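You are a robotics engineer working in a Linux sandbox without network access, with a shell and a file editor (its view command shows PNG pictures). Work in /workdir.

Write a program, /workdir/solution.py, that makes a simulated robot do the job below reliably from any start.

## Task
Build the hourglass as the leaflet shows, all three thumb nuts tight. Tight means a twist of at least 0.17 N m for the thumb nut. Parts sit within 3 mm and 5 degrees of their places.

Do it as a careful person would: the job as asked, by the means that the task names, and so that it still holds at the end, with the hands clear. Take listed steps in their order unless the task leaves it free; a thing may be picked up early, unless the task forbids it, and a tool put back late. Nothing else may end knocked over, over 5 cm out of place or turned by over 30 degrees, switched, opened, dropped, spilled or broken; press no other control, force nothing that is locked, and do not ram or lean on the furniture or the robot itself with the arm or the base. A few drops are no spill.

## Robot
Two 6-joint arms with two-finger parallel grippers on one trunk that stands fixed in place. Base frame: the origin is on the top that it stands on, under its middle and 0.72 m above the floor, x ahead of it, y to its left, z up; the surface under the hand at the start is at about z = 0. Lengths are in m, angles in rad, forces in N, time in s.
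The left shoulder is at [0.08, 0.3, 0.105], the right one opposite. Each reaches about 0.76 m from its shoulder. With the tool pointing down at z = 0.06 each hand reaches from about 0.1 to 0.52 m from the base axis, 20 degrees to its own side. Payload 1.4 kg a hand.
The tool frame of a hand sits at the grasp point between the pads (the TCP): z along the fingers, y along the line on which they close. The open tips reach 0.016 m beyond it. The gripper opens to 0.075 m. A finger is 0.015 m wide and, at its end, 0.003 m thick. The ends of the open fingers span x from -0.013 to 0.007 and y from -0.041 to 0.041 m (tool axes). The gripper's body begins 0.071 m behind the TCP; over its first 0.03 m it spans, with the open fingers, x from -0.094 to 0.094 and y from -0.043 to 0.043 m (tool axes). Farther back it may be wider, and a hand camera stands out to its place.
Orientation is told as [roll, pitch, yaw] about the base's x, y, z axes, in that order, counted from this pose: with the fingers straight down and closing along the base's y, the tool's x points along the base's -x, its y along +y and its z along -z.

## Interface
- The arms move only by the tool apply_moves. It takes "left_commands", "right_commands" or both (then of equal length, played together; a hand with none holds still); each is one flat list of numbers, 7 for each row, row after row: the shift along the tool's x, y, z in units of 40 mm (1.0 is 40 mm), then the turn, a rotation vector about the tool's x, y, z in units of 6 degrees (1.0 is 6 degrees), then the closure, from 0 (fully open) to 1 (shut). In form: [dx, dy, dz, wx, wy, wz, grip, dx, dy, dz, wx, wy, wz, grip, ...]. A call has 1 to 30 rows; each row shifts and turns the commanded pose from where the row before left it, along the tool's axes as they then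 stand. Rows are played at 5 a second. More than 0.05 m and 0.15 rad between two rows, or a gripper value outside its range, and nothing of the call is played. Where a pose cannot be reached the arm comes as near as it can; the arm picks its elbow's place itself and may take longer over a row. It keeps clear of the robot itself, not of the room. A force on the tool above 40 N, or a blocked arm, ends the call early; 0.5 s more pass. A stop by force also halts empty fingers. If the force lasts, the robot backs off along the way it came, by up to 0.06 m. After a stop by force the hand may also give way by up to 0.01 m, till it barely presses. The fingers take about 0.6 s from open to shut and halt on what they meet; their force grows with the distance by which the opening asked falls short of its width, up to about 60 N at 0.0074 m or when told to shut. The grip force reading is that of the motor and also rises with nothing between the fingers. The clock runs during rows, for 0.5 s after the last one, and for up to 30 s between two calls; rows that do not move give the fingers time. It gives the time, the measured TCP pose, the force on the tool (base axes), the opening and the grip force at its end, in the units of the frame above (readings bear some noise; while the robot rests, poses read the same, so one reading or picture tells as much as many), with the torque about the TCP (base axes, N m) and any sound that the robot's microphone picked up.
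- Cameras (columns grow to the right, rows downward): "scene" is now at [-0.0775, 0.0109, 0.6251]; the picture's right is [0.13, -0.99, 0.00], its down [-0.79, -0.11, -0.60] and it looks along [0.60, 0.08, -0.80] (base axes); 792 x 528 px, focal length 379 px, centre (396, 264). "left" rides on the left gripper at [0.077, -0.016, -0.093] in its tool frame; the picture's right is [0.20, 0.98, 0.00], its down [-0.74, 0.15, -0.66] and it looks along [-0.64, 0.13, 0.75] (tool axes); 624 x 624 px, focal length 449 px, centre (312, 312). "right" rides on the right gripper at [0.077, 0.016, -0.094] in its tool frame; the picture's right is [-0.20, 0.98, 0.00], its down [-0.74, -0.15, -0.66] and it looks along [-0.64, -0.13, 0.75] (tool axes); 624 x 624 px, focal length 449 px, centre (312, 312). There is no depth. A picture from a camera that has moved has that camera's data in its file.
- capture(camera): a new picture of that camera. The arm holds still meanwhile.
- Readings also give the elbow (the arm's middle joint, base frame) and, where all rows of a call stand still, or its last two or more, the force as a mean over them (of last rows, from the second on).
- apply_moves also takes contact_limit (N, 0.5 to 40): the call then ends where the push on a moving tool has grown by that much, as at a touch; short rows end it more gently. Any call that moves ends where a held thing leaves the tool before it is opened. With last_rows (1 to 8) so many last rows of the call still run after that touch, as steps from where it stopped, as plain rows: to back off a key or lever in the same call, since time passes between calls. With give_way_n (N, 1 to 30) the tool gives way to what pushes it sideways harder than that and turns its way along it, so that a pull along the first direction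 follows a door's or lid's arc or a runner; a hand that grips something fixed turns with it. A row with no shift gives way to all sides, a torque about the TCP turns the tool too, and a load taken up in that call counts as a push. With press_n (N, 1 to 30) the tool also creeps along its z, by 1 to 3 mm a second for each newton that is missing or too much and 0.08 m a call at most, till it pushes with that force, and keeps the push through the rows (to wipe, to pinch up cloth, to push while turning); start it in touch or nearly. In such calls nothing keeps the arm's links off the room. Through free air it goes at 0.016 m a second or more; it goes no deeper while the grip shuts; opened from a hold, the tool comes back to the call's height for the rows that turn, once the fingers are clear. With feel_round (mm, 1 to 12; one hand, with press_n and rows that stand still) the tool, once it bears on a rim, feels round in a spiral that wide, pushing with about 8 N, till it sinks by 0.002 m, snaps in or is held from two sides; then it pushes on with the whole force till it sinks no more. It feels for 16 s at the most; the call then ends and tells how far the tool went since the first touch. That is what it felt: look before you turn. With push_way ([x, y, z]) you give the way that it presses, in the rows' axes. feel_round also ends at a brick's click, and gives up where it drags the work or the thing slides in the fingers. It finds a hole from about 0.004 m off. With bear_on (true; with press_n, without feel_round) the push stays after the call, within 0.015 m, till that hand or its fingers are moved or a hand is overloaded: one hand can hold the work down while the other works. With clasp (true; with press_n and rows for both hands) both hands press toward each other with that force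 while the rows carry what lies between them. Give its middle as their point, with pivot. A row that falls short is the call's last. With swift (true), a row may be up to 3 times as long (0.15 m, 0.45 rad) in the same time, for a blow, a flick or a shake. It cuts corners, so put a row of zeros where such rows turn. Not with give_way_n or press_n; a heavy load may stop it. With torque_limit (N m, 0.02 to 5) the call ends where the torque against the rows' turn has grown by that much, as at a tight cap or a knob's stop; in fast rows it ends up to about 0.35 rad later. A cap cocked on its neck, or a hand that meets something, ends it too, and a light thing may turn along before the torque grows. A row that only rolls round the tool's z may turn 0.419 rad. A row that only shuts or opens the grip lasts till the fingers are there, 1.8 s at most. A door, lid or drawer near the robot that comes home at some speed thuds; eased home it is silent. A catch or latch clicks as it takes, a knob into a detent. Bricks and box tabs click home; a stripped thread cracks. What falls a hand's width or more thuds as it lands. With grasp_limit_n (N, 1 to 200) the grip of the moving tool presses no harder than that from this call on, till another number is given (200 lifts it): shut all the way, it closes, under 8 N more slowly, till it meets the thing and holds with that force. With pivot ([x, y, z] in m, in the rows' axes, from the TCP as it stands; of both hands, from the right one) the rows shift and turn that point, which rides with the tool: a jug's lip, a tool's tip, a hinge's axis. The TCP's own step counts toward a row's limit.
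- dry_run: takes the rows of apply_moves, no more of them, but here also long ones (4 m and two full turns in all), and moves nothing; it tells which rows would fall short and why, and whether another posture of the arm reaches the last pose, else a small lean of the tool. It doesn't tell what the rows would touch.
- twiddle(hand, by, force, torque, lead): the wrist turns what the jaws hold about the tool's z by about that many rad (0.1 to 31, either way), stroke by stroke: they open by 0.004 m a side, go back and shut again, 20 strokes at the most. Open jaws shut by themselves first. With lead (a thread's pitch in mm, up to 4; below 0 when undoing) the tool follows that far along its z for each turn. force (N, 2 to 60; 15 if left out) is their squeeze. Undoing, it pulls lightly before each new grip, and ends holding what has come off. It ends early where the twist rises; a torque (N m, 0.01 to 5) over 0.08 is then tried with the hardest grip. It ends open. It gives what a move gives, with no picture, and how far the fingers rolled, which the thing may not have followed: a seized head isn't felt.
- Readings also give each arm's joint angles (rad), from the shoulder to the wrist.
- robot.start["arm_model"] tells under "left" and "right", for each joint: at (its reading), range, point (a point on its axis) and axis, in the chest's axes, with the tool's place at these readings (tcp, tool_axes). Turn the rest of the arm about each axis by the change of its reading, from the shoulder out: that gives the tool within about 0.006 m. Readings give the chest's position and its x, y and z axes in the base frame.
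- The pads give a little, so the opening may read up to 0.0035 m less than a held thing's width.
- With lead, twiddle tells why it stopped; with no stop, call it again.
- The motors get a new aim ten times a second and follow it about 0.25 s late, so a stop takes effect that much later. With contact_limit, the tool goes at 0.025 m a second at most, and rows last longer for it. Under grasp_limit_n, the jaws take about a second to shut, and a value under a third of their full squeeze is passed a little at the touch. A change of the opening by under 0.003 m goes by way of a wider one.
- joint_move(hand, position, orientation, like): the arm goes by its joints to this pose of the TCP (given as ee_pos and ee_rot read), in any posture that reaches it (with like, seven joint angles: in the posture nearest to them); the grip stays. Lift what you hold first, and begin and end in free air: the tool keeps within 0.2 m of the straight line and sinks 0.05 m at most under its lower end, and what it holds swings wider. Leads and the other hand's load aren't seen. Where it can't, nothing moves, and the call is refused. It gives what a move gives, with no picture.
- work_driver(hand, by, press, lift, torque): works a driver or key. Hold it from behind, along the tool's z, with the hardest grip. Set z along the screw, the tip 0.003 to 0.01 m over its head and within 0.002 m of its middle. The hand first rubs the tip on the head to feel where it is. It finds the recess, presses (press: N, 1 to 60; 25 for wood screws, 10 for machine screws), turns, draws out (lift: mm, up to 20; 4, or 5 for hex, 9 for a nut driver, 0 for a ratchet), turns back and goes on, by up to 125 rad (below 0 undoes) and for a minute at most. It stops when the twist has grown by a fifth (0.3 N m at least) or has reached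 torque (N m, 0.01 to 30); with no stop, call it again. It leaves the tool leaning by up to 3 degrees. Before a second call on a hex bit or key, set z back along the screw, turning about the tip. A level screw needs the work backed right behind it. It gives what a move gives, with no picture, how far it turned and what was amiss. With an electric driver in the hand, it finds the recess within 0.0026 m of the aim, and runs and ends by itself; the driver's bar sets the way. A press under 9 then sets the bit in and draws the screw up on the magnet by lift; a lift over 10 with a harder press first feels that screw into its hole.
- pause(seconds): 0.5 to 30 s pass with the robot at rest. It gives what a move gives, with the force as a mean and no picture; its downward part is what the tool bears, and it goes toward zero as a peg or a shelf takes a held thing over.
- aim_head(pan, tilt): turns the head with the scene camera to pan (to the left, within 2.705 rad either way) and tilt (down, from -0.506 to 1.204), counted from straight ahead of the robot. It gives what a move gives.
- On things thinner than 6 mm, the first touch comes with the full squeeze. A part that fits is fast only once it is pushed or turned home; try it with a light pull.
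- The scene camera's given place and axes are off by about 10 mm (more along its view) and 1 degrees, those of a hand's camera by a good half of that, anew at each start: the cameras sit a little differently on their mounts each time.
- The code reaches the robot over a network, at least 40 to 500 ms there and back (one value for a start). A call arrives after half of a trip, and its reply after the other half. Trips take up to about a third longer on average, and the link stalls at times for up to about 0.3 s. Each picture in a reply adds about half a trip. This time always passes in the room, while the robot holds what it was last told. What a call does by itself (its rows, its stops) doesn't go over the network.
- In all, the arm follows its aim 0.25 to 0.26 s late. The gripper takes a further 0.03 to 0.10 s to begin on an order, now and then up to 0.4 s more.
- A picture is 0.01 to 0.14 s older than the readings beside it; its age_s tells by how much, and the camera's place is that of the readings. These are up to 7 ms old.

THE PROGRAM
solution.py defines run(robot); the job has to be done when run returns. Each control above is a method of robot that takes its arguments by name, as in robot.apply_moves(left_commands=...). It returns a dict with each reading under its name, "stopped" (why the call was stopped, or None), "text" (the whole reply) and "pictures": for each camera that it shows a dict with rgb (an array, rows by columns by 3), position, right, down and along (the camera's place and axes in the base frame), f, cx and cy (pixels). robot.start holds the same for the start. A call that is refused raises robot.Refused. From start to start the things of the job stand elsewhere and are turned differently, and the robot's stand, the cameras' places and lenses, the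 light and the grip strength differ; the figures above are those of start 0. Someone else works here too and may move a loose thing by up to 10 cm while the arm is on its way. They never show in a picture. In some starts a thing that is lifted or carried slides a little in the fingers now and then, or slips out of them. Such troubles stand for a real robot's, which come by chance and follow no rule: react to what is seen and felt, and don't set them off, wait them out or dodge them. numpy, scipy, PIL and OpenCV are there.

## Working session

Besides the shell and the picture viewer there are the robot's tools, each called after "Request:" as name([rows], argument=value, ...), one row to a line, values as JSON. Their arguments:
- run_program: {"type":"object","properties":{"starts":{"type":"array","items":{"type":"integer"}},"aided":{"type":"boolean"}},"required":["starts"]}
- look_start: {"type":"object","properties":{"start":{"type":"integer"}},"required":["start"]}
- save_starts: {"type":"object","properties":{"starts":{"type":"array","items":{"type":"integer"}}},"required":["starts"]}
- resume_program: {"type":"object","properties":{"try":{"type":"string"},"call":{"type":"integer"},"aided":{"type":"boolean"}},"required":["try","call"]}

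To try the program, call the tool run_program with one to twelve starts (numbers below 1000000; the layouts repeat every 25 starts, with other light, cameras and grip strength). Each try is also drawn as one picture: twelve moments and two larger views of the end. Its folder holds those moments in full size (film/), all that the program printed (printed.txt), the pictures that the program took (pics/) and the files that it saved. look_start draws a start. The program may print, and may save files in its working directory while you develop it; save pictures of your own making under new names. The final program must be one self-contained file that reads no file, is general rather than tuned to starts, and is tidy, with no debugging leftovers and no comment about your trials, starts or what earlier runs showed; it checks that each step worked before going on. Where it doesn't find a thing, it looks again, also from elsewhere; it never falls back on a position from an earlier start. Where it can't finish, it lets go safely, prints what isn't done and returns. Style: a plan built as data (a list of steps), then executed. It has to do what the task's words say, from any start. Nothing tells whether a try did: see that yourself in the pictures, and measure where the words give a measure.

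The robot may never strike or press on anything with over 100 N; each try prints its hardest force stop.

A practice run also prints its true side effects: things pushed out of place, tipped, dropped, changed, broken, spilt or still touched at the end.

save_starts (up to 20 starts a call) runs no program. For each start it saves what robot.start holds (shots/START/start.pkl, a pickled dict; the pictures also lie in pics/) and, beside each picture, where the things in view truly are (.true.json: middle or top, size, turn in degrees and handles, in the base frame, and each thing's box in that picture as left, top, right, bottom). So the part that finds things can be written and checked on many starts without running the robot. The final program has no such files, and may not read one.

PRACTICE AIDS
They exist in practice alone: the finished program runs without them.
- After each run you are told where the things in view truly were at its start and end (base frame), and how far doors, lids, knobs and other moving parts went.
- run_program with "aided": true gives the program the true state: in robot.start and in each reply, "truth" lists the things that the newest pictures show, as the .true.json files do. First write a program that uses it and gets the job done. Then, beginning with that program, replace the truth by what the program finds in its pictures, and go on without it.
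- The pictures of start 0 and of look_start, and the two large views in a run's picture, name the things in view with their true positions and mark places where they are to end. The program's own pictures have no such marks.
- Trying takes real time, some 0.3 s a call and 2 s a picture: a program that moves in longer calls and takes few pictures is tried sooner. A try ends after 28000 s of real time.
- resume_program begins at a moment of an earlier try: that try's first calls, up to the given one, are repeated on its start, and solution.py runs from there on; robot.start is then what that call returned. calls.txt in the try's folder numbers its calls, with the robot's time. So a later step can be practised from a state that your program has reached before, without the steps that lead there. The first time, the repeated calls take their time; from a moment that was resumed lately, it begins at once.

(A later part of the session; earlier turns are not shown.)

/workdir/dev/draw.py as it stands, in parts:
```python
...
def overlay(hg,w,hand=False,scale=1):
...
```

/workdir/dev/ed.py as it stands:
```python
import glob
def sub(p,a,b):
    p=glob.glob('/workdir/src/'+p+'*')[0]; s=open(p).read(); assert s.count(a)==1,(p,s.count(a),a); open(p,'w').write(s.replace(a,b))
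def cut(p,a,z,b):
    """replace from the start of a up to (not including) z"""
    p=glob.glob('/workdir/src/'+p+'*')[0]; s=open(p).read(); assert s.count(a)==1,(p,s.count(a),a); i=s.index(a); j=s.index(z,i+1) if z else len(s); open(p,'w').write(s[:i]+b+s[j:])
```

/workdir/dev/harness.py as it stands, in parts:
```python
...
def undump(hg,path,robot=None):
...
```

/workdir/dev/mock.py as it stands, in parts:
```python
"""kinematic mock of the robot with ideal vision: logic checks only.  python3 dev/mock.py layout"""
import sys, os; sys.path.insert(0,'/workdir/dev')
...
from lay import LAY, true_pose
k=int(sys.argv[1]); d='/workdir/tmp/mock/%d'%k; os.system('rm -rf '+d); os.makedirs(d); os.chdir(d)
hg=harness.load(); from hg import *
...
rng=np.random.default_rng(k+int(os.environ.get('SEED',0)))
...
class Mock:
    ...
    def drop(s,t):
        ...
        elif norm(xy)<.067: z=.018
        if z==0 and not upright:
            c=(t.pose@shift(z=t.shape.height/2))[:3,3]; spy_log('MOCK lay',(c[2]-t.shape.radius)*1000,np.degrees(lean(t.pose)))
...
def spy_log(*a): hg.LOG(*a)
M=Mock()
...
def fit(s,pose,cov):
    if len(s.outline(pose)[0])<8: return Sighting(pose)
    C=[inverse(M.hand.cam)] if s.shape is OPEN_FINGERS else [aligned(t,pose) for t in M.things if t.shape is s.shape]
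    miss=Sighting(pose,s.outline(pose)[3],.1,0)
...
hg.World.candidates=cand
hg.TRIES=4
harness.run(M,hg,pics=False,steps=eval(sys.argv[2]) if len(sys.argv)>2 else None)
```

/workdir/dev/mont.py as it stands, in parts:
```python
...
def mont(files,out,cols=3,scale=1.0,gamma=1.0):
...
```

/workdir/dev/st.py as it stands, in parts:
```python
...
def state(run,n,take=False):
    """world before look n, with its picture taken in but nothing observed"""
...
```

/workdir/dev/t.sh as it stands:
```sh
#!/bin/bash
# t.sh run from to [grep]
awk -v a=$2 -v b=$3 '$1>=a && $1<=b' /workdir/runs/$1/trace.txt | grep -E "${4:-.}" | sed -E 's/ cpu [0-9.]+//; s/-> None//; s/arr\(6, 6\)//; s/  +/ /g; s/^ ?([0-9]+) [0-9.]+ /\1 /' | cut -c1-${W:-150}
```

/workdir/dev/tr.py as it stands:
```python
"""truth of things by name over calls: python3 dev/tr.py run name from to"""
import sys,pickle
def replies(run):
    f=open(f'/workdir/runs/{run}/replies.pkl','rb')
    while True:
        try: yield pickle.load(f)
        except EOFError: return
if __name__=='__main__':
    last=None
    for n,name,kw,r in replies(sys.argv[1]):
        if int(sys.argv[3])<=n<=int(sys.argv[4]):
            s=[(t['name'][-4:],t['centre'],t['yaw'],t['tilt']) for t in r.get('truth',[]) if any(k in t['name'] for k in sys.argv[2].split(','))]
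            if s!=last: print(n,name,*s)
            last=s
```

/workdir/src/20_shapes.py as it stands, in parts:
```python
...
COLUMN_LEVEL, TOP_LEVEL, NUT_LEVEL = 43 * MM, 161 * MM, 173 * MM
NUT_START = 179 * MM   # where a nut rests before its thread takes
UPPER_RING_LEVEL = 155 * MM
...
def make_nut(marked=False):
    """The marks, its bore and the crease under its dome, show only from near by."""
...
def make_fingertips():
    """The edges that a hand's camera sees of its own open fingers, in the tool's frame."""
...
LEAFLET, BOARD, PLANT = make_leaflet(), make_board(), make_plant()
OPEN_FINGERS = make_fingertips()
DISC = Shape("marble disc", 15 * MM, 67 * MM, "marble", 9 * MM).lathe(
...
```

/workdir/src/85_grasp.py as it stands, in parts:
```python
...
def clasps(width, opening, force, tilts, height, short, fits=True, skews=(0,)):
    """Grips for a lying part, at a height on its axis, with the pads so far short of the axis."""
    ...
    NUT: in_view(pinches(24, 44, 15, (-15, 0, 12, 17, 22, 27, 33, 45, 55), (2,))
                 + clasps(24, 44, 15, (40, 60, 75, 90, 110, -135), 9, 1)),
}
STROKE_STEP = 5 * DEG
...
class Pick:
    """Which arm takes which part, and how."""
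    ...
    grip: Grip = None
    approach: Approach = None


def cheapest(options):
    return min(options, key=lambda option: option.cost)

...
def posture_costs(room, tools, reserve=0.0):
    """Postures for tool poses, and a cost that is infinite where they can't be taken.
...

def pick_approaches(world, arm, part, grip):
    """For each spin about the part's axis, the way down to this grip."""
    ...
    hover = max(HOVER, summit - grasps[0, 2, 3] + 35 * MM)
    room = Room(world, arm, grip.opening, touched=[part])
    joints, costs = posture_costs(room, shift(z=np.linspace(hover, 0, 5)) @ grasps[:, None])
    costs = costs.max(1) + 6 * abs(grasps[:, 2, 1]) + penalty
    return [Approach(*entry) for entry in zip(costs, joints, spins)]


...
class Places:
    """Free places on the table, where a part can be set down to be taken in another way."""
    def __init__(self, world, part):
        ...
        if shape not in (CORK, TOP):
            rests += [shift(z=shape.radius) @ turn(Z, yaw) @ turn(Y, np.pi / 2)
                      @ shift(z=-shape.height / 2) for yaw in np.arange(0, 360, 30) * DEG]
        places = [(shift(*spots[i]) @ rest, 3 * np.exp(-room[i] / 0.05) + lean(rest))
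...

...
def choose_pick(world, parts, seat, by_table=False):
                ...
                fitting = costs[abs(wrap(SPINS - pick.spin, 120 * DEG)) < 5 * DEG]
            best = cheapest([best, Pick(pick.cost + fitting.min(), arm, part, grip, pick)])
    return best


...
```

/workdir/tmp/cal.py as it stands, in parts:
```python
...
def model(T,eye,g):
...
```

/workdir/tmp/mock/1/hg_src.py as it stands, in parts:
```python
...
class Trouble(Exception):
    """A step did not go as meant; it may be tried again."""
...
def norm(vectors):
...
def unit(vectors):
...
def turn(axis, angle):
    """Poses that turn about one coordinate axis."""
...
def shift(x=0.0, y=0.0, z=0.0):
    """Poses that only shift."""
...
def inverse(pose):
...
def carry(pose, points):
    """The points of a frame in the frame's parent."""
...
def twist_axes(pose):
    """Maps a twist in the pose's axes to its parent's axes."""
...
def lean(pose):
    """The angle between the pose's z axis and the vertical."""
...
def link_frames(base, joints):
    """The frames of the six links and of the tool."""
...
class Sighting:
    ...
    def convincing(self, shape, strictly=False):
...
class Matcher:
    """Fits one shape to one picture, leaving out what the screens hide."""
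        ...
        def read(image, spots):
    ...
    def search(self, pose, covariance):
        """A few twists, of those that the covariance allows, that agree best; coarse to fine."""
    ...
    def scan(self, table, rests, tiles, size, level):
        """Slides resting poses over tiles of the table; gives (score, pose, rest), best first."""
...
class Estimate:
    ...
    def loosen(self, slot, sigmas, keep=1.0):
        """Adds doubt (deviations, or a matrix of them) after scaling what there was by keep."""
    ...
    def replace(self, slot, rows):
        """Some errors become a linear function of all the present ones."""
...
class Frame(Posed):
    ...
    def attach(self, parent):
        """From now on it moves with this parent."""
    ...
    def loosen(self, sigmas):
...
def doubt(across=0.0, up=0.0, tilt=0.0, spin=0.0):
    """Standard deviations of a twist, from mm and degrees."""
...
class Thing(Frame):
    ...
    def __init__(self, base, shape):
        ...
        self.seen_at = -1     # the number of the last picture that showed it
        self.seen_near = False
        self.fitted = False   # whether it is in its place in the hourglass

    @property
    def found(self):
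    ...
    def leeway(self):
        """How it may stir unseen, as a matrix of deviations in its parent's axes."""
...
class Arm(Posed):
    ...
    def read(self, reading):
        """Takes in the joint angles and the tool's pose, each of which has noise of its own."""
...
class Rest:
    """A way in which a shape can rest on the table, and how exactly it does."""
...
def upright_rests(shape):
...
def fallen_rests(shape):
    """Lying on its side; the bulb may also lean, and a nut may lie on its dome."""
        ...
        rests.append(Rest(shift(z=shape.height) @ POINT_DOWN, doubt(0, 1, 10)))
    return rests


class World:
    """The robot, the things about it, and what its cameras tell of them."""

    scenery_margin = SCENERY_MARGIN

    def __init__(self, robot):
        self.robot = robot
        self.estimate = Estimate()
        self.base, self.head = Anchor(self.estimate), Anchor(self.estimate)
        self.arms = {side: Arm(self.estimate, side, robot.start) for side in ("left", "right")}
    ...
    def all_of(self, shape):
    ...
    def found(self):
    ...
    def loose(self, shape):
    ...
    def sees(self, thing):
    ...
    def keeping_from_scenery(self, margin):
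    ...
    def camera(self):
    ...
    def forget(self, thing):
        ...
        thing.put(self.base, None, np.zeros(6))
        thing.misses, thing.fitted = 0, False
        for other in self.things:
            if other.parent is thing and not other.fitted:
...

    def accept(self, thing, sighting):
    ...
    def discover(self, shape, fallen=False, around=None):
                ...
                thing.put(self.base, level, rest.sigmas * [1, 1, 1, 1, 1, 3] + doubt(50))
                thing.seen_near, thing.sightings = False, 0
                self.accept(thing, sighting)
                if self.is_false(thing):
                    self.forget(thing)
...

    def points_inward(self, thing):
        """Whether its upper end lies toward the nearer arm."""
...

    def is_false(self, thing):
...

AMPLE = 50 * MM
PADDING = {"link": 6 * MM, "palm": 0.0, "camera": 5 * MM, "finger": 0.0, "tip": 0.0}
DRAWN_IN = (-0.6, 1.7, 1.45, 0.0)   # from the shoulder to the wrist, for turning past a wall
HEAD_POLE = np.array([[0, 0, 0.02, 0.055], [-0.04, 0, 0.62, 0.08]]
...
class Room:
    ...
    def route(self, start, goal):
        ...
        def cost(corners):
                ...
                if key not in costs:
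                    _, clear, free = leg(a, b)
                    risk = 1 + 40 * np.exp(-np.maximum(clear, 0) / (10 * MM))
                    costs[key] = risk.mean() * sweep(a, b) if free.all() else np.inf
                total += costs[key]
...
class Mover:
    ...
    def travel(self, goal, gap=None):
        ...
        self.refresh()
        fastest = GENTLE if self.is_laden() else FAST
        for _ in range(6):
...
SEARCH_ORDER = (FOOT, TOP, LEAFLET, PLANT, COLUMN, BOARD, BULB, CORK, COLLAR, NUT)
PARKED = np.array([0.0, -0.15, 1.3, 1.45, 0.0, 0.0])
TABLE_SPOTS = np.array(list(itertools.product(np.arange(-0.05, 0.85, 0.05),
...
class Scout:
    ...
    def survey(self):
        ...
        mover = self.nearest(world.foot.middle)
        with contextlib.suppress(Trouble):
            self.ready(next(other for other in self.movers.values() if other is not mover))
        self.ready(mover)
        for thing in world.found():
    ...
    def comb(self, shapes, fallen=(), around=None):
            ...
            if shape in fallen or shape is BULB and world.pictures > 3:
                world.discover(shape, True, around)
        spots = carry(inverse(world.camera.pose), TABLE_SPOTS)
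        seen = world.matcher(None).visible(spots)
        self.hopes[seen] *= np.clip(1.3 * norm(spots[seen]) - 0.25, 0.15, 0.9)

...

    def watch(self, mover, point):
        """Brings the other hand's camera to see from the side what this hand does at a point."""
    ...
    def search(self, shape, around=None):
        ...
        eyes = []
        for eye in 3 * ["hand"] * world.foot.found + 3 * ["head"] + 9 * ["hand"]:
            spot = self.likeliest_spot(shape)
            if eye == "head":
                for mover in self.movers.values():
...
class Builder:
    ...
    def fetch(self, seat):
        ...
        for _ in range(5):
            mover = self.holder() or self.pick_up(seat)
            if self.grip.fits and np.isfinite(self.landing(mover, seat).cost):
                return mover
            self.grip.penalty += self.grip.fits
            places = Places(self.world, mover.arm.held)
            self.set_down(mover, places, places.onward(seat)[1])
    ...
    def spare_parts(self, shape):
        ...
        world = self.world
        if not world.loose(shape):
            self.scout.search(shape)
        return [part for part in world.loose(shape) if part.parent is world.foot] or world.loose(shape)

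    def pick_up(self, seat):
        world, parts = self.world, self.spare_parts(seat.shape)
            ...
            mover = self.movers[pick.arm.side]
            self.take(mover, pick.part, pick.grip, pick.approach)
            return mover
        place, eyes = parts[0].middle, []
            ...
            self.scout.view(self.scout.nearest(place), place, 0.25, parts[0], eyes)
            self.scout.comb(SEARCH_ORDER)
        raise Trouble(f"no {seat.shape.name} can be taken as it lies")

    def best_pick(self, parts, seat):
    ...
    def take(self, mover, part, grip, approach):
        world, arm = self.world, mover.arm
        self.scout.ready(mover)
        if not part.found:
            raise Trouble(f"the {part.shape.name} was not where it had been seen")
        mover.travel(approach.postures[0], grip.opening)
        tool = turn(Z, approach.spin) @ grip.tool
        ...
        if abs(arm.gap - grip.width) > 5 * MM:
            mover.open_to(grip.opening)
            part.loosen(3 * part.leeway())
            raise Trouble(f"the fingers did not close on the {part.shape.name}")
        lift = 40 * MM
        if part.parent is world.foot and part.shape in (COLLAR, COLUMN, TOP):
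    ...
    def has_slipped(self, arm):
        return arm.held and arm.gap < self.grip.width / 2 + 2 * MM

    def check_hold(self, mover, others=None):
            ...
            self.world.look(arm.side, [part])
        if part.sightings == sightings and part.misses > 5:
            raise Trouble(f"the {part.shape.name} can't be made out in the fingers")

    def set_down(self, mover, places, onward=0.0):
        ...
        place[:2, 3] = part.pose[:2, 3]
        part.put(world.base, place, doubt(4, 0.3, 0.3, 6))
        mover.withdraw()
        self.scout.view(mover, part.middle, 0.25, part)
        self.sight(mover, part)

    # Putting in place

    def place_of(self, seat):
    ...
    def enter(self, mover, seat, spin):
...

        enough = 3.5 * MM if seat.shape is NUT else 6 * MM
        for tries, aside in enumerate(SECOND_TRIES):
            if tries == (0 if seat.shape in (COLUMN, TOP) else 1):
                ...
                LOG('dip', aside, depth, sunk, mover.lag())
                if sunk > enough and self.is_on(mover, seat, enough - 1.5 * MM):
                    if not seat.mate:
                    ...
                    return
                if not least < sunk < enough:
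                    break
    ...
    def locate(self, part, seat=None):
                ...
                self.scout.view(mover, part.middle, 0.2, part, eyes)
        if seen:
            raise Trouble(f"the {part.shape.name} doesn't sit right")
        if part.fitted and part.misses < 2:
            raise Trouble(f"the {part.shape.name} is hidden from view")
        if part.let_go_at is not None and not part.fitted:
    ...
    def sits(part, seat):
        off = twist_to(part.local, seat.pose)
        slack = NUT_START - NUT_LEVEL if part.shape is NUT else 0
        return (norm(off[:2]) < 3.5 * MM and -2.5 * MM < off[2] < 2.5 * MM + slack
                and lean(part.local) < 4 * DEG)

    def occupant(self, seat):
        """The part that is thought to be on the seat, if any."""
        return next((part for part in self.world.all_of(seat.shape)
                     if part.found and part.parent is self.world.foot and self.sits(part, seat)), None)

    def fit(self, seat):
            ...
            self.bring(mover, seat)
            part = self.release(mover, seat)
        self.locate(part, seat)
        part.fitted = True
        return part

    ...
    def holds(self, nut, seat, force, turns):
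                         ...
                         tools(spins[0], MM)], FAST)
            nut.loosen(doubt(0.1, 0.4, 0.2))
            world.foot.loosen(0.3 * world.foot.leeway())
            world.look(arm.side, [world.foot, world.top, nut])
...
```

```bash
cd /workdir; python3 - <<'E'
import sys; sys.path.insert(0,'dev')
from ed import *
sub('20_','OPEN_FINGERS = make_fingertips()','OPEN_FINGERS, MARKED_NUT = make_fingertips(), make_nut(marked=True)')
sub('20_','NUT_START = 179','TOP_FACE = NUT_LEVEL\nNUT_START = 179')
sub('50_','''        self.seen_near = False
''','''        self.seen_near = False
        self.doubtful = False   # whether it may have toppled since it was last studied
''')
sub('70_','''    return rests


class World:''','''    return rests


def nut_rests(on_top):
    """All ways for a nut to rest on the table, or on the marble top and maybe in its hole."""
    rests = upright_rests(NUT) + fallen_rests(NUT)
    if not on_top:
        return rests
    return [Rest(shift(z=TOP_FACE - MM) @ rest.pose, rest.sigmas + doubt(0, 3, 1)) for rest in rests]


class World:''')
sub('70_','''        thing.misses, thing.fitted = 0, False
''','''        thing.misses, thing.fitted, thing.doubtful = 0, False, True
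''')
sub('70_','''    def points_inward(self, thing):''','''    def discover_on_top(self):
        """Searches the marble top in the last picture for a thumb nut that is missing."""
        nuts, table = self.all_of(NUT), inverse(self.camera.pose)
        missing = [nut for nut in nuts if nut.local is None]
        if not (missing and self.top.fitted and self.sees(self.top)):
            return
        tiles = self.top.middle[:2] + np.array(list(itertools.product((-0.03, 0.03), repeat=2)))
        tried = [nut.middle for nut in nuts if nut.found]
        for score, pose, rest in Matcher(self.picture, NUT).scan(table, nut_rests(True), tiles, 0.06, 4):
            middle = (self.camera.pose @ pose @ shift(z=NUT.height / 2))[:3, 3]
            if (score > 0.3 and norm((middle - self.top.middle)[:2]) < TOP.radius
                    and all(norm(middle - other) > 18 * MM for other in tried)):
                tried.append(middle)
                sightings = self.try_rests(missing[0], middle, nut_rests(True), NUT)
                best = np.argmax([sighting.support for sighting in sightings])
                if sightings[best].convincing(NUT, True) and self.merit(NUT, sightings[best]) > 0:
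                    return self.lay(missing[0], nut_rests(True)[best], sightings[best])

    def try_rests(self, thing, middle, rests, model):
        """Fits a model to the last picture in each rest, on the line of sight to a point."""
        table, eye = inverse(self.camera.pose), self.camera.pose[:3, 3]
        matcher, sightings = self.matcher(model, thing), []
        for rest in rests:
            centre = (rest.pose @ shift(z=model.height / 2))[:3, 3]
            spot = eye + (middle - eye) * (centre - eye)[2] / (middle - eye)[2]
            sigmas = twist_axes(table) * (rest.sigmas + doubt(4, 2, 0.7))
            sightings.append(matcher.fit(table @ shift(*spot - centre) @ rest.pose, sigmas @ sigmas.T))
        return sightings

    def lay(self, nut, rest, sighting):
        """Starts afresh with a nut that rests so, where the last picture shows it."""
        pose = rest.pose.copy()
        pose[:2, 3] = (self.camera.pose @ sighting.pose)[:2, 3]
        nut.put(self.base, pose, rest.sigmas + doubt(20))
        self.accept(nut, sighting)
        if pose[2, 3] > TOP_LEVEL:
            nut.attach(self.foot)

    def points_inward(self, thing):''')

sub('90_','PARKED = np.array([0.0, -0.15, 1.3, 1.45, 0.0, 0.0])','PARKED = np.array([0.0, -0.22, 1.2, 1.5, 0.0, 0.0])')
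sub('90_','''                world.discover(shape, True, around)
''','''                world.discover(shape, True, around)
        if NUT in fallen:
            world.discover_on_top()
''')
sub('90_','''    def watch(self, mover, point):''','''    def study(self, nut):
        """Tells from several sides how a nut lies; from any one side it looks much alike."""
        world, mover, eyes = self.world, self.nearest(nut.middle), []
        rests, totals = nut_rests(nut.parent is world.foot), 0.0
        for views in range(1, 6):
            nut.loosen(doubt(2))
            self.view(mover, nut.middle, 0.16, nut, eyes)
            sightings = world.try_rests(nut, nut.middle, rests, MARKED_NUT)
            totals = totals + np.array([sighting.support for sighting in sightings])
            best = totals.argmax()
            if views >= 3 and totals[best] > 1.8 and sightings[best].support > 0.6:
                world.lay(nut, rests[best], sightings[best])
                self.view(mover, nut.middle, 0.16, nut, eyes[-1:])
                break
        nut.doubtful = False

    def watch(self, mover, point):''')
sub('90_','''        for eye in 3 * ["hand"] * world.foot.found + 3 * ["head"] + 9 * ["hand"]:
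            spot = self.likeliest_spot(shape)
            if eye == "head":''','''        on_top = ["top"] * (shape is NUT and world.top.fitted)
        for eye in on_top + 3 * ["hand"] * world.foot.found + on_top + 3 * ["head"] + 9 * ["hand"]:
            spot = self.likeliest_spot(shape)
            if eye == "top":
                spot = world.top.middle
                self.view(self.nearest(spot), spot, 0.2, world.top, eyes)
            elif eye == "head":''')

sub('85_','''                 + clasps(24, 44, 15, (40, 60, 75, 90, 110, -135), 9, 1)),
}''','''                 + clasps(24, 44, 15, (40, 60, 75, 90, 110), 9, 1))
    + clasps(24, 44, 15, (143, -135), 5, 1, False)
    + [grip for slant in (-35, -25, -15, 0, 15, 25, 35)
       for grip in clasps(24, 44, 15, [90 + slant], 6, 3.5 + 0.117 * abs(slant), False)],
}''')
sub('85_','''    approach: Approach = None


def cheapest''','''    approach: Approach = None
    margin: float = SCENERY_MARGIN


def cheapest''')
sub('85_','''def pick_approaches(world, arm, part, grip):''','''def room_for_taking(world, arm, part, grip):
    on_top = part.shape is NUT and part.parent is world.foot
    return Room(world, arm, grip.opening, touched=[part], grazed=[world.top] * on_top)


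def pick_approaches(world, arm, part, grip):''')
sub('85_','''    room = Room(world, arm, grip.opening, touched=[part])
    joints, costs = posture_costs(room, shift(z=np.linspace(hover, 0, 5)) @ grasps[:, None])
    costs = costs.max(1) + 6 * abs(grasps[:, 2, 1]) + penalty
''','''    room = room_for_taking(world, arm, part, grip)
    joints, costs = posture_costs(room, shift(z=np.linspace(hover, 0, 5)) @ grasps[:, None])
    costs = costs.max(1) + 6 * abs(grasps[:, 2, 1]) + penalty
    if part.shape is NUT and part.parent is world.foot:
        tips = carry(inverse(world.foot.pose) @ grasps, FINGERTIPS[1].corners)[..., 2].min(1)
        costs[tips - grip.opening / 2 * abs(grasps[:, 2, 1]) < TOP_FACE - 0.5 * MM] = np.inf
''')
sub('85_','''            rests += [shift(z=shape.radius) @ turn(Z, yaw) @ turn(Y, np.pi / 2)
''','''            # A nut taken from its dome can't be turned quite on its side; it tips the rest.
            tilt = (99 if shape is NUT else 90) * DEG
            rests += [shift(z=shape.radius) @ turn(Z, yaw) @ turn(Y, tilt)
''')
sub('85_','''Pick(pick.cost + fitting.min(), arm, part, grip, pick)])''','''Pick(pick.cost + fitting.min(), arm, part, grip, pick,
                                        world.scenery_margin)])''')

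sub('92_','''        if not world.loose(shape):
            self.scout.search(shape)
''','''        if not world.loose(shape):
            self.scout.search(shape)
        self.clear_doubts(shape)
''')
sub('92_','''    def pick_up(self, seat):''','''    def clear_doubts(self, shape):
        for part in self.world.all_of(shape):
            if shape is NUT and part.found and part.doubtful and not self.holder():
                self.scout.study(part)

    def pick_up(self, seat):''')
sub('92_','''            self.take(mover, pick.part, pick.grip, pick.approach)
''','''            self.scout.ready(mover)
            with world.keeping_from_scenery(pick.margin):
                self.take(mover, pick.part, pick.grip, pick.approach)
''')
sub('92_','''        world, arm = self.world, mover.arm
        self.scout.ready(mover)
        if not part.found:''','''        world, arm = self.world, mover.arm
        if not part.found:''')
sub('92_','''            room = Room(world, arm, grip.opening, touched=[part])
''','''            room = room_for_taking(world, arm, part, grip)
''')
sub('92_','''            part.loosen(3 * part.leeway())
            raise Trouble(f"the fingers did not close on the {part.shape.name}")''','''            part.loosen(3 * part.leeway())
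            part.doubtful = True
            raise Trouble(f"the fingers did not close on the {part.shape.name}")''')
sub('92_','''            self.scout.comb(SEARCH_ORDER)
        raise Trouble(f"no {seat''','''            self.scout.comb(SEARCH_ORDER)
        parts[0].doubtful = True
        raise Trouble(f"no {seat''')
sub('92_','''        return arm.held and arm.gap < self.grip.width / 2 + 2 * MM
''','''        return arm.held and not self.grip.width / 2 + 2 * MM < arm.gap < self.grip.width + 7 * MM
''')
sub('92_','''        if part.sightings == sightings and part.misses > 5:
''','''        if part.sightings == sightings and part.misses > 5 and self.grip.fits:
            self.grip = replace(self.grip, fits=False)
''')
sub('92_','''        part.put(world.base, place, doubt(4, 0.3, 0.3, 6))
''','''        part.put(world.base, place, doubt(4, 0.3, 0.3, 6))
        part.doubtful = lean(place) > 5 * DEG
''')
sub('92_','''        enough = 3.5 * MM if seat.shape is NUT else 6 * MM
''','''        enough, creep = (3.5 * MM, 0.12) if seat.shape is NUT else (6 * MM, 0.0)
''')
sub('92_','''                if sunk > enough and self.is_on(mover, seat, enough - 1.5 * MM):''','''                deep = enough + creep * (depth - 6 * MM)
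                if sunk > deep and self.is_on(mover, seat, enough - 1.5 * MM):''')
sub('92_','''                if not least < sunk < enough:''','''                if not least < sunk < deep:''')
sub('92_','''        if seen:
            raise Trouble(f"the {part.shape.name} doesn't sit right")''','''        if seen:
            if part.shape is NUT:
                part.fitted, part.doubtful = False, True
            raise Trouble(f"the {part.shape.name} doesn't sit right")''')
sub('92_','''        slack = NUT_START - NUT_LEVEL if part.shape is NUT else 0
        return (norm(off[:2]) < 3.5 * MM and -2.5 * MM < off[2] < 2.5 * MM + slack
                and lean(part.local) < 4 * DEG)
''','''        slack, askew = (NUT_START - NUT_LEVEL, 12) if part.shape is NUT else (0, 4)
        return (norm(off[:2]) < 3.5 * MM and -2.5 * MM < off[2] < 2.5 * MM + slack
                and lean(part.local) < askew * DEG)
''')
sub('92_','''        """The part that is thought to be on the seat, if any."""
''','''        """The part that is thought to be on the seat, if any."""
        self.clear_doubts(seat.shape)
''')
sub('92_','''            part = self.release(mover, seat)
        self.locate(part, seat)
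''','''            part = self.release(mover, seat)
        self.empty_hands()
        self.locate(part, seat)
''')
sub('92_','''            nut.loosen(doubt(0.1, 0.4, 0.2))
''','''            nut.loosen(doubt(0.1, 0.4))
''')
sub('92_','''                mover.open_to(grip.opening)
                raise Trouble("the fingers did not close on the thumb nut")''','''                mover.open_to(grip.opening)
                nut.doubtful = True
                raise Trouble("the fingers did not close on the thumb nut")''')
sub('92_','''        mover = self.holder()
        if mover:
            with contextlib.suppress(Trouble):
                self.set_down(mover, Places(self.world, mover.arm.held))
        for mover''','''        with contextlib.suppress(Trouble):
            self.empty_hands()
        for mover''')
sub('92_','''    # Putting in place
''','''    def empty_hands(self):
        mover = self.holder()
        if mover:
            self.set_down(mover, Places(self.world, mover.arm.held))

    # Putting in place
''')
sub('82_','fastest = GENTLE if self.is_laden() else FAST','fastest = GENTLE if arm.held else FAST')
sub('80_','''                    _, clear, free = leg(a, b)
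                    risk = 1 + 40 * np.exp(-np.maximum(clear, 0) / (10 * MM))
''','''                    postures, clear, free = leg(a, b)
                    risk = 1 + 40 * np.exp(-np.maximum(clear, 0) / (10 * MM))
                    if self.arm.held:
                        heights = link_frames(self.arm.base, postures)[:, TOOL, 2, 3]
                        risk += 30 * np.maximum(heights - CARRY_HEIGHT, 0)
''')
sub('80_','AMPLE = 50 * MM\n','AMPLE = 50 * MM\nCARRY_HEIGHT = 0.27   # a part is carried no higher than this where there is a choice\n')
E
W=200 dev/t.sh 028_start36 1180 1260 "look|PRINT|step" | tail -22
```

```text
1180 look left foot(2,0,-1) top(2,-0,0) nut(2,1,-3 t6/0)
1187 look left foot(2,1,-1) top(2,0,0) nut(2,1,-2 t5/0)
1194 look left foot(1,1,-1) top(2,0,0) nut(1,0,-1 t5/0)
1202 look left foot(2,1,-1) top(2,0,0) nut(1,0,-1 t5/0)
1209 look left foot(2,1,-1) top(2,0,0) nut(1,0,0 t5/0)
1217 look left foot(1,1,-1) top(2,0,0) nut(1,0,0 t5/0)
1225 look left foot(1,1,-1) top(2,1,0) leaf(3,2,0) boar(1,2,-0) plan nut(2,1,0 t5/0) colu(1,1,-0)
1228 look left foot(1,2,-1) top(2,2,0) leaf(778,489,0) bulb(1,2,0) nut(1,0,0) coll(1,2,-1) nut(1,2,0 t5/0) colu(1,2,-0) coll(1,2,-1) nut(0,1,0)
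1233 look left top(2,2,0) boar(1,2,-0) plan nut(2,2,0 t5/0) nut(0,1,0)
1236 look left foot(1,2,-1) top(2,2,0) leaf(3,1,0) boar(1,2,-0) bulb(1,1,0) colu(1,2,-1) nut(2,2,-0 t5/0) colu(1,2,-0)
1236 PRINT the thumb nut doesn't sit right; trying again
1237 === step 12 screw a thumb nut onto rod 1
1241 look left nut(1,0,0)
1244 look left nut(1,0,0)
1246 look left nut(1,0,0)
1251 look left nut(0,-1,2)
1256 look left foot(1,2,-1) top(2,2,0) boar(1,2,-0) plan nut(3,3,-0) nut(2,2,-0 t4/0) colu(1,2,-0)
1259 look left foot(1,2,-1) top(2,2,0) bulb(1,2,0) nut(2,2,0 t4/0) colu(1,2,-0) nut(3,2,1)
```

```bash
cd /workdir; python3 - <<'E'
import sys; sys.path.insert(0,'dev')
from ed import *
sub('92_','''        slack, askew = (NUT_START - NUT_LEVEL, 12) if part.shape is NUT else (0, 4)
        return (norm(off[:2]) < 3.5 * MM and -2.5 * MM < off[2] < 2.5 * MM + slack
                and lean(part.local) < askew * DEG)
''','''        aside, above, askew = (6, 8.5, 12) if part.shape is NUT else (3.5, 2.5, 4)
        return (norm(off[:2]) < aside * MM and -2.5 * MM < off[2] < above * MM
                and lean(part.local) < askew * DEG)
''')
sub('70_','''                thing.seen_near, thing.sightings = False, 0
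''','''                thing.seen_near, thing.sightings = False, 0
                thing.doubtful |= fallen
''')
s=open('dev/mock.py').read()
s=s.replace("for t in M.things if t.shape is s.shape]","for t in M.things if t.shape is (NUT if s.shape is MARKED_NUT else s.shape)]")
s=s.replace("hg.TRIES=4","""def dot_(s):
    for t in M.things:
        miss=[n for n in s.all_of(NUT) if n.local is None]
        if t.shape is NUT and t.pose[2,3]>.15 and miss and s.sees(s.top) and not any(n.found and norm(n.pose[:3,3]-t.pose[:3,3])<.03 for n in s.all_of(NUT)):
            mid=(s.camera.pose@inverse(M.eye)@t.pose@shift(z=.009))[:3,3]; S=s.try_rests(miss[0],mid,nut_rests(True),NUT); b=np.argmax([x.support for x in S]); s.lay(miss[0],nut_rests(True)[b],S[b]); spy_log('MOCK on top',S[b].support)
hg.World.discover_on_top=dot_
MODE=os.environ.get('NUT'); nut0=next(t for t in M.things if t.shape is NUT)
if MODE=='inv':
    for t in M.things:
        if t.shape is NUT: t.pose=t.pose@shift(z=.018)@POINT_DOWN
if MODE in('top','hole'):
    odrop=Mock.drop; done=[]
    def drop(s,t):
        odrop(s,t)
        if t.shape is NUT and not done:
            done.append(1); t.on=None; c=s.foot.pose[:3,3]; r=unit((t.pose[:3,3]-c)*[1,1,0])
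            t.pose=shift(*c+(turn(Z,.3)[:3,:3]@r*.037+UP*.185 if MODE=='top' else UP*.178))@turn(Z,rng.uniform(0,6.28))@turn(Y,np.pi/2)@shift(z=-.009)
    Mock.drop=drop
hg.TRIES=4""")
s=s.replace("if z==0 and not upright:","if z==0 and not upright and lean(t.pose)<2.2:")
s=s.replace("d='/workdir/tmp/mock/%d'%k","d='/workdir/tmp/mock/%d'%k+os.environ.get('NUT','')")
open('dev/mock.py','w').write(s)
E
cat > tmp/t13.py <<'E'
import sys,time; sys.path.insert(0,'/workdir/tmp'); from t11 import *
for run,ks in (('029',[]),('028_start29',[843,846,859,892,922,992,1000,1100,1200,1300,1400,1500]),('028_start39',[1585,1600,1650,1700,1750,1800,1850]),('028_start42',[1500,1580,1800]),('028_start45',[900,1000,1100])):
    have=sorted(int(os.path.basename(f)[:4]) for f in glob.glob(f'/workdir/runs/{run}/st/*.pkl'))
    for k in ks:
        for kk in [h for h in have if h>=k][:12]:
            w=state(run,kk,True)
            if w.sees(w.top) and w.eye!='scene': break
        else: continue
        for t in w.things: t.doubtful=False
        T=[t for t in truth(run,kk) if 'thumb' in t['name'] and t['centre'][2]>.1]; top=[t for t in truth(run,kk) if 'top' in t['name']][0]
        for n in w.all_of(NUT):
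            if not n.fitted: w.forget(n)
        if all(n.found for n in w.all_of(NUT)): w.forget(w.all_of(NUT)[0])
        was=set(w.found()); t0=time.time(); w.discover_on_top(); new=[t for t in w.found() if t not in was]
        print(run[9:],kk,'d%.2f'%norm(w.top.middle-w.camera.pose[:3,3]),'truth',[((np.array(t['centre'])-top['centre'])*1000).round().tolist()+[t['tilt']] for t in T if t['tilt']>5 or run[9:]>'40'],'new',[((t.middle-w.top.middle)*1000).round().tolist()+[round(np.degrees(lean(t.pose)))] for t in new],'%.1fs'%(time.time()-t0))
E
(NUT=inv python3 dev/mock.py 3 "[0,1,12]" > tmp/m1.txt 2>&1 &) ; python3 tmp/t13.py; sleep 5; cat tmp/m1.txt
```

```text
{0: 602, 90: 22, 180: 19}
29 843 d0.19 truth [[27.0, 20.0, 18.0, 90]] new [[28.0, 20.0, 17.0, 93]] 0.5s
29 846 d0.22 truth [[27.0, 20.0, 18.0, 90]] new [[26.0, 25.0, 18.0, 95]] 0.6s
29 859 d0.25 truth [[27.0, 20.0, 18.0, 90]] new [[29.0, 21.0, 16.0, 90]] 0.6s
29 892 d0.25 truth [[26.0, 21.0, 18.0, 90]] new [[28.0, 22.0, 16.0, 91]] 0.6s
29 922 d0.12 truth [[26.0, 21.0, 18.0, 90]] new [[26.0, 20.0, 18.0, 92]] 0.6s
29 1000 d0.09 truth [[22.0, 28.0, 28.0, 10], [4.0, 1.0, 11.0, 90]] new [[4.0, 0.0, 12.0, 91]] 1.0s
29 1000 d0.09 truth [[22.0, 28.0, 28.0, 10], [4.0, 1.0, 11.0, 90]] new [[4.0, 0.0, 12.0, 91]] 1.1s
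29 1100 d0.12 truth [[4.0, 1.0, 11.0, 90]] new [[6.0, 1.0, 11.0, 93]] 0.8s
29 1201 d0.12 truth [[4.0, 2.0, 11.0, 90]] new [[0.0, 5.0, 11.0, 89]] 0.8s
29 1308 d0.12 truth [[4.0, 1.0, 11.0, 90]] new [[6.0, 6.0, 9.0, 90]] 0.9s
29 1402 d0.12 truth [[4.0, 1.0, 11.0, 90]] new [[6.0, 4.0, 10.0, 90]] 1.0s
39 1592 d0.12 truth [[1.0, 2.0, 11.0, 90]] new [[0.0, 1.0, 12.0, 92]] 1.0s
39 1600 d0.12 truth [[1.0, 2.0, 11.0, 90]] new [[0.0, 2.0, 11.0, 90]] 1.0s
39 1654 d0.12 truth [[1.0, 2.0, 11.0, 90]] new [[0.0, 1.0, 12.0, 92]] 1.0s
39 1702 d0.24 truth [[1.0, 1.0, 11.0, 90]] new [[-39.0, 41.0, 16.0, 89]] 0.8s
39 1770 d0.32 truth [[1.0, 1.0, 11.0, 90]] new [] 0.2s
39 1800 d0.24 truth [[1.0, 1.0, 11.0, 90]] new [[46.0, 1.0, 16.0, 0]] 2.1s
42 1505 d0.17 truth [[-38.0, -34.0, 30.0, 1], [-13.0, 50.0, 15.0, 0]] new [[-14.0, -42.0, 13.0, 88]] 0.9s
42 1580 d0.18 truth [[-39.0, -35.0, 32.0, 1], [-13.0, 50.0, 15.0, 0]] new [[-16.0, -41.0, 15.0, 86]] 0.8s
42 1800 d0.19 truth [[-36.0, -36.0, 16.0, 0], [-13.0, 50.0, 15.0, 0]] new [[52.0, 62.0, 3.0, 158]] 3.5s
45 904 d0.19 truth [[-48.0, -18.0, 21.0, 0], [9.0, 50.0, 15.0, 0]] new [[-6.0, 36.0, 15.0, 88]] 0.6s
45 1008 d0.19 truth [[-48.0, -17.0, 17.0, 0], [9.0, 51.0, 15.0, 0]] new [[-8.0, 29.0, 17.0, 88]] 0.5s
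45 1109 d0.12 truth [[-48.0, -17.0, 15.0, 0], [9.0, 51.0, 15.0, 0], [35.0, -32.0, 38.0, 0]] new [] 8.1s
The hourglass is built.
step 12 calls 345 t 641 cpu 28 retries 1
```

```bash
cd /workdir; cat > tmp/t14.py <<'E'
import sys,time; sys.path.insert(0,'/workdir/dev')
from st import *; from hg import *
import draw; from mont import mont
L=[]
olay=World.lay
def lay(s,nut,rest,si): print('support %.2f tint %.2f shown %.2f pts %d'%(si.support,si.tint,si.shown,si.points)); olay(s,nut,rest,si)
World.lay=lay
for run,kk in (('028_start45',904),('028_start42',1505),('028_start39',1702),('028_start42',1800),('028_start39',1592),('028_start29',1308),('028_start29',846)):
    w=state(run,kk,True)
    for n in w.all_of(NUT):
        if not n.fitted: w.forget(n)
    if all(n.found for n in w.all_of(NUT)): w.forget(w.all_of(NUT)[0])
    w.discover_on_top(); L.append(draw.overlay(hg,w))
mont(L[:4],'/workdir/tmp/a.png',2)
E
python3 tmp/t14.py
```

```text
support 0.67 tint 0.28 shown 0.50 pts 20
support 0.75 tint 0.55 shown 0.58 pts 25
support 0.69 tint 0.47 shown 0.48 pts 20
support 0.72 tint 0.26 shown 0.52 pts 22
support 0.87 tint 0.86 shown 0.77 pts 27
support 0.82 tint 0.30 shown 0.66 pts 25
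support 0.88 tint 0.79 shown 1.00 pts 41
```

View /workdir/tmp/a.png

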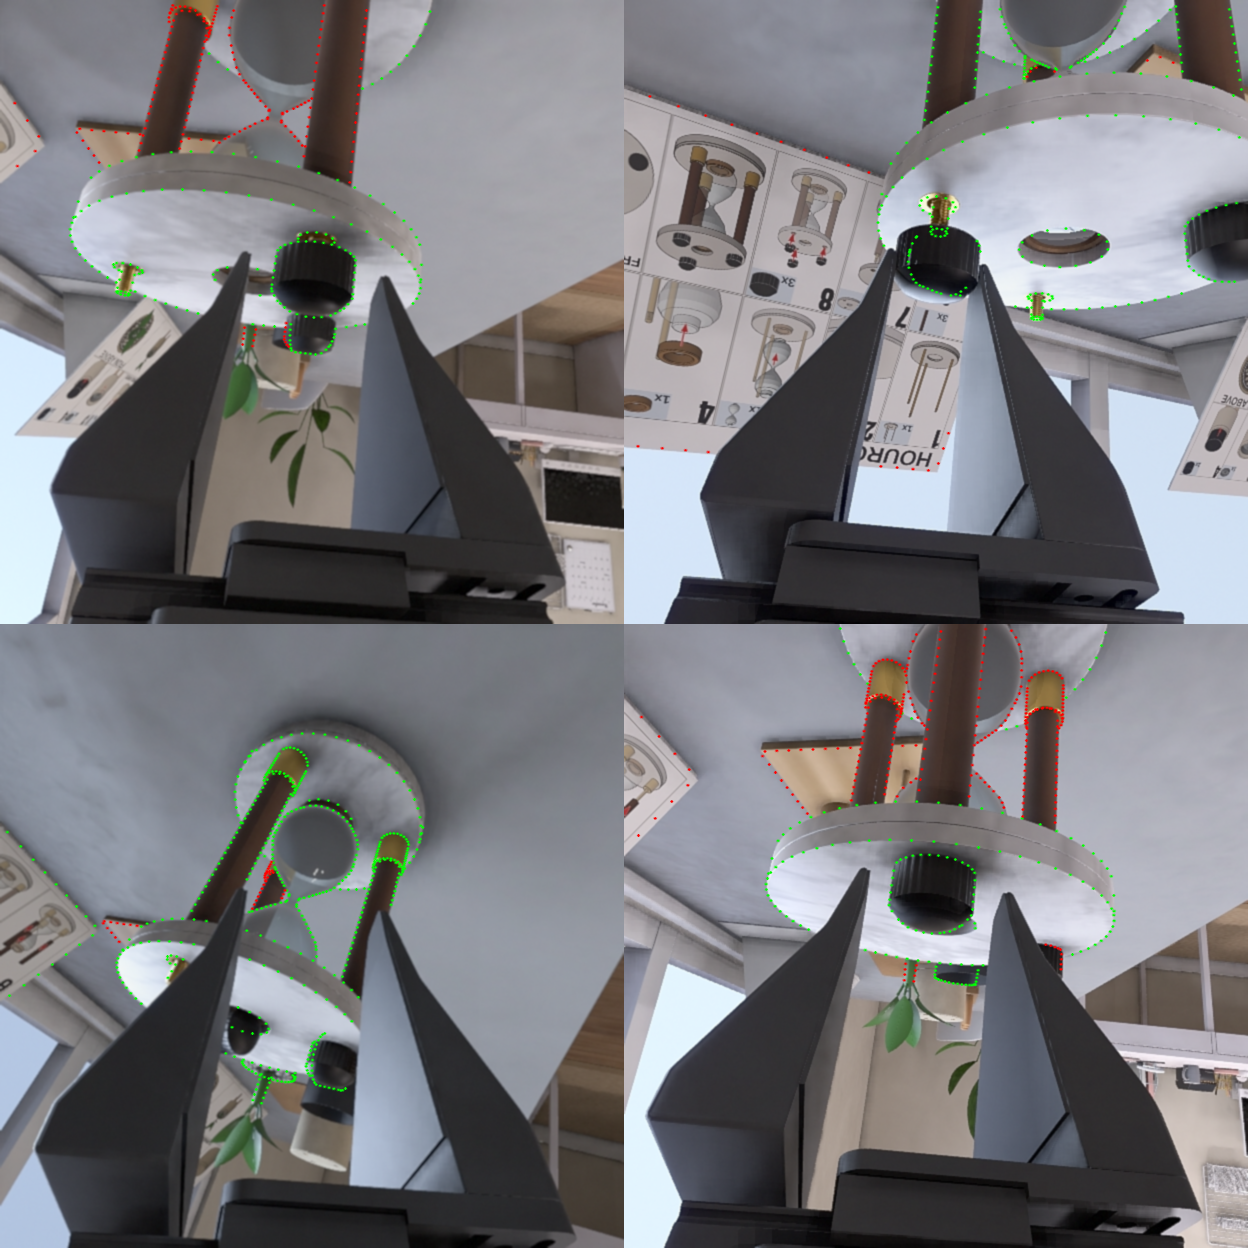

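```bash
cd /workdir; python3 - <<'E'
import sys; sys.path.insert(0,'dev')
from ed import *
cut('70_','''        tiles = self.top.middle[:2] + np.array''','''    def try_rests''','''        tiles = self.top.middle[:2] + np.array(list(itertools.product((-0.03, 0.03), repeat=2)))
        rests, tried = nut_rests(True), [nut.middle for nut in nuts if nut.found]
        for score, pose, _ in Matcher(self.picture, NUT).scan(table, rests, tiles, 0.06, 4):
            middle = (self.camera.pose @ pose @ shift(z=NUT.height / 2))[:3, 3]
            if (score > 0.3 and len(tried) < 7 and norm((middle - self.top.middle)[:2]) < TOP.radius
                    and all(norm(middle - other) > 18 * MM for other in tried)):
                tried.append(middle)
                rest, sighting = max(zip(rests, self.try_rests(missing[0], middle, rests, NUT)),
                                     key=lambda pair: pair[1].support * (pair[1].shown > 0.6))
                if sighting.support > SURE and sighting.shown > 0.6 and sighting.tint > 0.2:
                    self.lay(missing[0], rest, sighting)
                    if not self.is_false(missing[0]):
                        return
                    self.forget(missing[0])

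''')
E
(NUT=top python3 dev/mock.py 3 > tmp/m2.txt 2>&1 &) ; NUT=hole python3 dev/mock.py 5 > tmp/m3.txt 2>&1; cat tmp/m2.txt tmp/m3.txt; for d in 3inv 3top 5hole; do echo $d; awk '/=== step 12/{f=1} /=== step 13/{f=0} f' tmp/mock/$d/trace.txt | grep -E "PRINT|MOCK|choose_pick|study|set_down|search|discover" | cut -c1-150 | head -24; done
```

```text
Stopped: no thumb nut can be taken as it lies. Not done: screw a thumb nut onto rod 1; screw a thumb nut onto rod 2; screw a thumb nut onto rod 3; tighten the t
step 12 calls 614 t 934 cpu 53 retries 3
3inv
  79  145.2   study nut
  91  172.2   study nut
 103  193.6   study nut
 117  218.7   choose_pick World [nut,nut,nut] nut False -> <inf > calls 0 cpu 0.1
 117  218.7   choose_pick World [nut,nut,nut] nut True -> <18.0 left [288. 215.   9.] tilt -135> calls 0 cpu 1.1
 132  237.0  set_down left Places arr(169,)
 144  254.4    MOCK lay -0.1733 99.16
 153  264.4   discover nut True [0.26  0.26  0.012] cpu 0.0 [260. 260.  12.](0,0,-1 t90/90)
 153  264.4 PRINT   the thumb nut was not where it had been seen; trying again
 154  265.9   study nut
 168  288.8   choose_pick World [nut,nut,nut] nut False -> <2.4 left [260. 260.  12.] tilt 90> calls 0 cpu 0.1
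 343  634.4 PRINT The hourglass is built.
3top
 462  692.2   choose_pick World [nut,nut,nut] nut False -> <0.7 left [86. 31.  9.] tilt 27> calls 0 cpu 0.5
 504  750.2   search nut [0.348 0.124 0.188]
 507  753.7    MOCK on top 0.85
 507  753.7 PRINT   the thumb nut has not stayed in its place; trying again
 509  755.4   study nut
 523  781.3   choose_pick World [nut] nut False -> <inf > calls 0 cpu 0.0
 523  781.3   choose_pick World [nut] nut True -> <17.0 right [367. 119. 185.] tilt -15> calls 0 cpu 1.2
 541  810.6  set_down right Places arr(209,)
 558  833.2   choose_pick World [nut,nut,nut] nut False -> <0.7 left [ 200. -100.    9.] tilt 27> calls 0 cpu 0.5
5hole
 493  759.6   choose_pick World [nut,nut,nut] nut False -> <0.8 left [ 190. -114.    9.] tilt 33> calls 0 cpu 0.4
 535  814.4   search nut [0.461 0.144 0.188]
 538  818.3    MOCK on top 0.85
 538  818.3 PRINT   the thumb nut has not stayed in its place; trying again
 541  820.9   study nut
 555  843.0   choose_pick World [nut] nut False -> <inf > calls 0 cpu 0.0
 555  843.0   choose_pick World [nut] nut True -> <inf > calls 0 cpu 0.9
 555  843.0   choose_pick World [nut] nut False -> <inf > calls 0 cpu 0.0
 555  843.0   choose_pick World [nut] nut True -> <inf > calls 0 cpu 0.9
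 555  843.0   choose_pick World [nut] nut False -> <inf > calls 0 cpu 0.0
 555  843.0   choose_pick World [nut] nut True -> <inf > calls 0 cpu 0.9
 563  854.7 PRINT   no thumb nut can be taken as it lies; trying again
 564  856.2   study nut
 579  878.1   choose_pick World [nut] nut False -> <inf > calls 0 cpu 0.0
 579  878.1   choose_pick World [nut] nut True -> <inf > calls 0 cpu 1.0
 579  878.1   choose_pick World [nut] nut False -> <inf > calls 0 cpu 0.0
 579  878.1   choose_pick World [nut] nut True -> <inf > calls 0 cpu 0.9
 579  878.1   choose_pick World [nut] nut False -> <inf > calls 0 cpu 0.0
 579  878.1   choose_pick World [nut] nut True -> <inf > calls 0 cpu 0.9
 587  889.8 PRINT   no thumb nut can be taken as it lies; trying again
 588  891.3   study nut
 602  913.2   choose_pick World [nut] nut False -> <inf > calls 0 cpu 0.0
 602  913.2   choose_pick World [nut] nut True -> <inf > calls 0 cpu 1.0
 602  913.2   choose_pick World [nut] nut False -> <inf > calls 0 cpu 0.0
```

```bash
cd /workdir; cat > tmp/t15.py <<'E'
import sys,time,glob; sys.path.insert(0,'/workdir/dev')
from st import *; from hg import *
def sunk(slants,skews,opening=44):
    G=[]
    for sl in slants:
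        for g in clasps(24,opening,15,[90+sl],6,3.5+.117*abs(sl),False):
            for sk in skews: G.append(replace(g,tool=shift(z=.006)@turn(X,sk*DEG)@shift(z=-.006)@g.tool))
    return G
for run in ('028_start29','028_start39','028_start45','028_start47','028_start49','028_start56','028_start35'):
    f=sorted(glob.glob(f'/workdir/runs/{run}/ck/*_13.pkl'))[0]; b=harness.undump(hg,f)[0]; w=b.world
    n=[t for t in w.all_of(NUT) if not t.fitted][0]; out=[]
    for G in (sunk((-35,-25,-15,0,15,25,35),(0,)),sunk((-35,-20,0,20,35),(-30,0,30)),sunk((-45,-25,25,45),(-30,0,30))):
        s=''
        for yaw in range(0,180,15):
            n.parent=w.foot; n.local=shift(0,0,.178)@turn(Z,yaw*DEG)@turn(Y,np.pi/2)@shift(z=-.009)
            c=min(p.cost for a in w.arms.values() for g in G for p in pick_approaches(w,a,n,g)); s+='#' if np.isfinite(c) else '.'
        out.append(s)
    print(run,w.foot.middle.round(2),out)
E
python3 tmp/t15.py; cat tmp/m2.txt
```

```text
028_start29 [0.36 0.43 0.09] ['###....#....', '######.#.#..', '###########.']
028_start39 [0.3  0.31 0.09] ['####........', '######......', '######......']
028_start45 [0.35 0.21 0.09] ['.........#..', '.......#.#.#', '.......#.#.#']
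028_start47 [ 0.18 -0.47  0.09] ['............', '............', '.......#.#.#']
028_start49 [ 0.38 -0.    0.09] ['######......', '########....', '########....']
028_start56 [0.36 0.19 0.09] ['....#......#', '#.#.#.#..#.#', '###.#.#..#.#']
028_start35 [0.39 0.1  0.09] ['.....#.....#', '...#.#.#.###', '...#.#.#####']
The hourglass is built.
step 17 calls 1149 t 1939 cpu 83 retries 1
```

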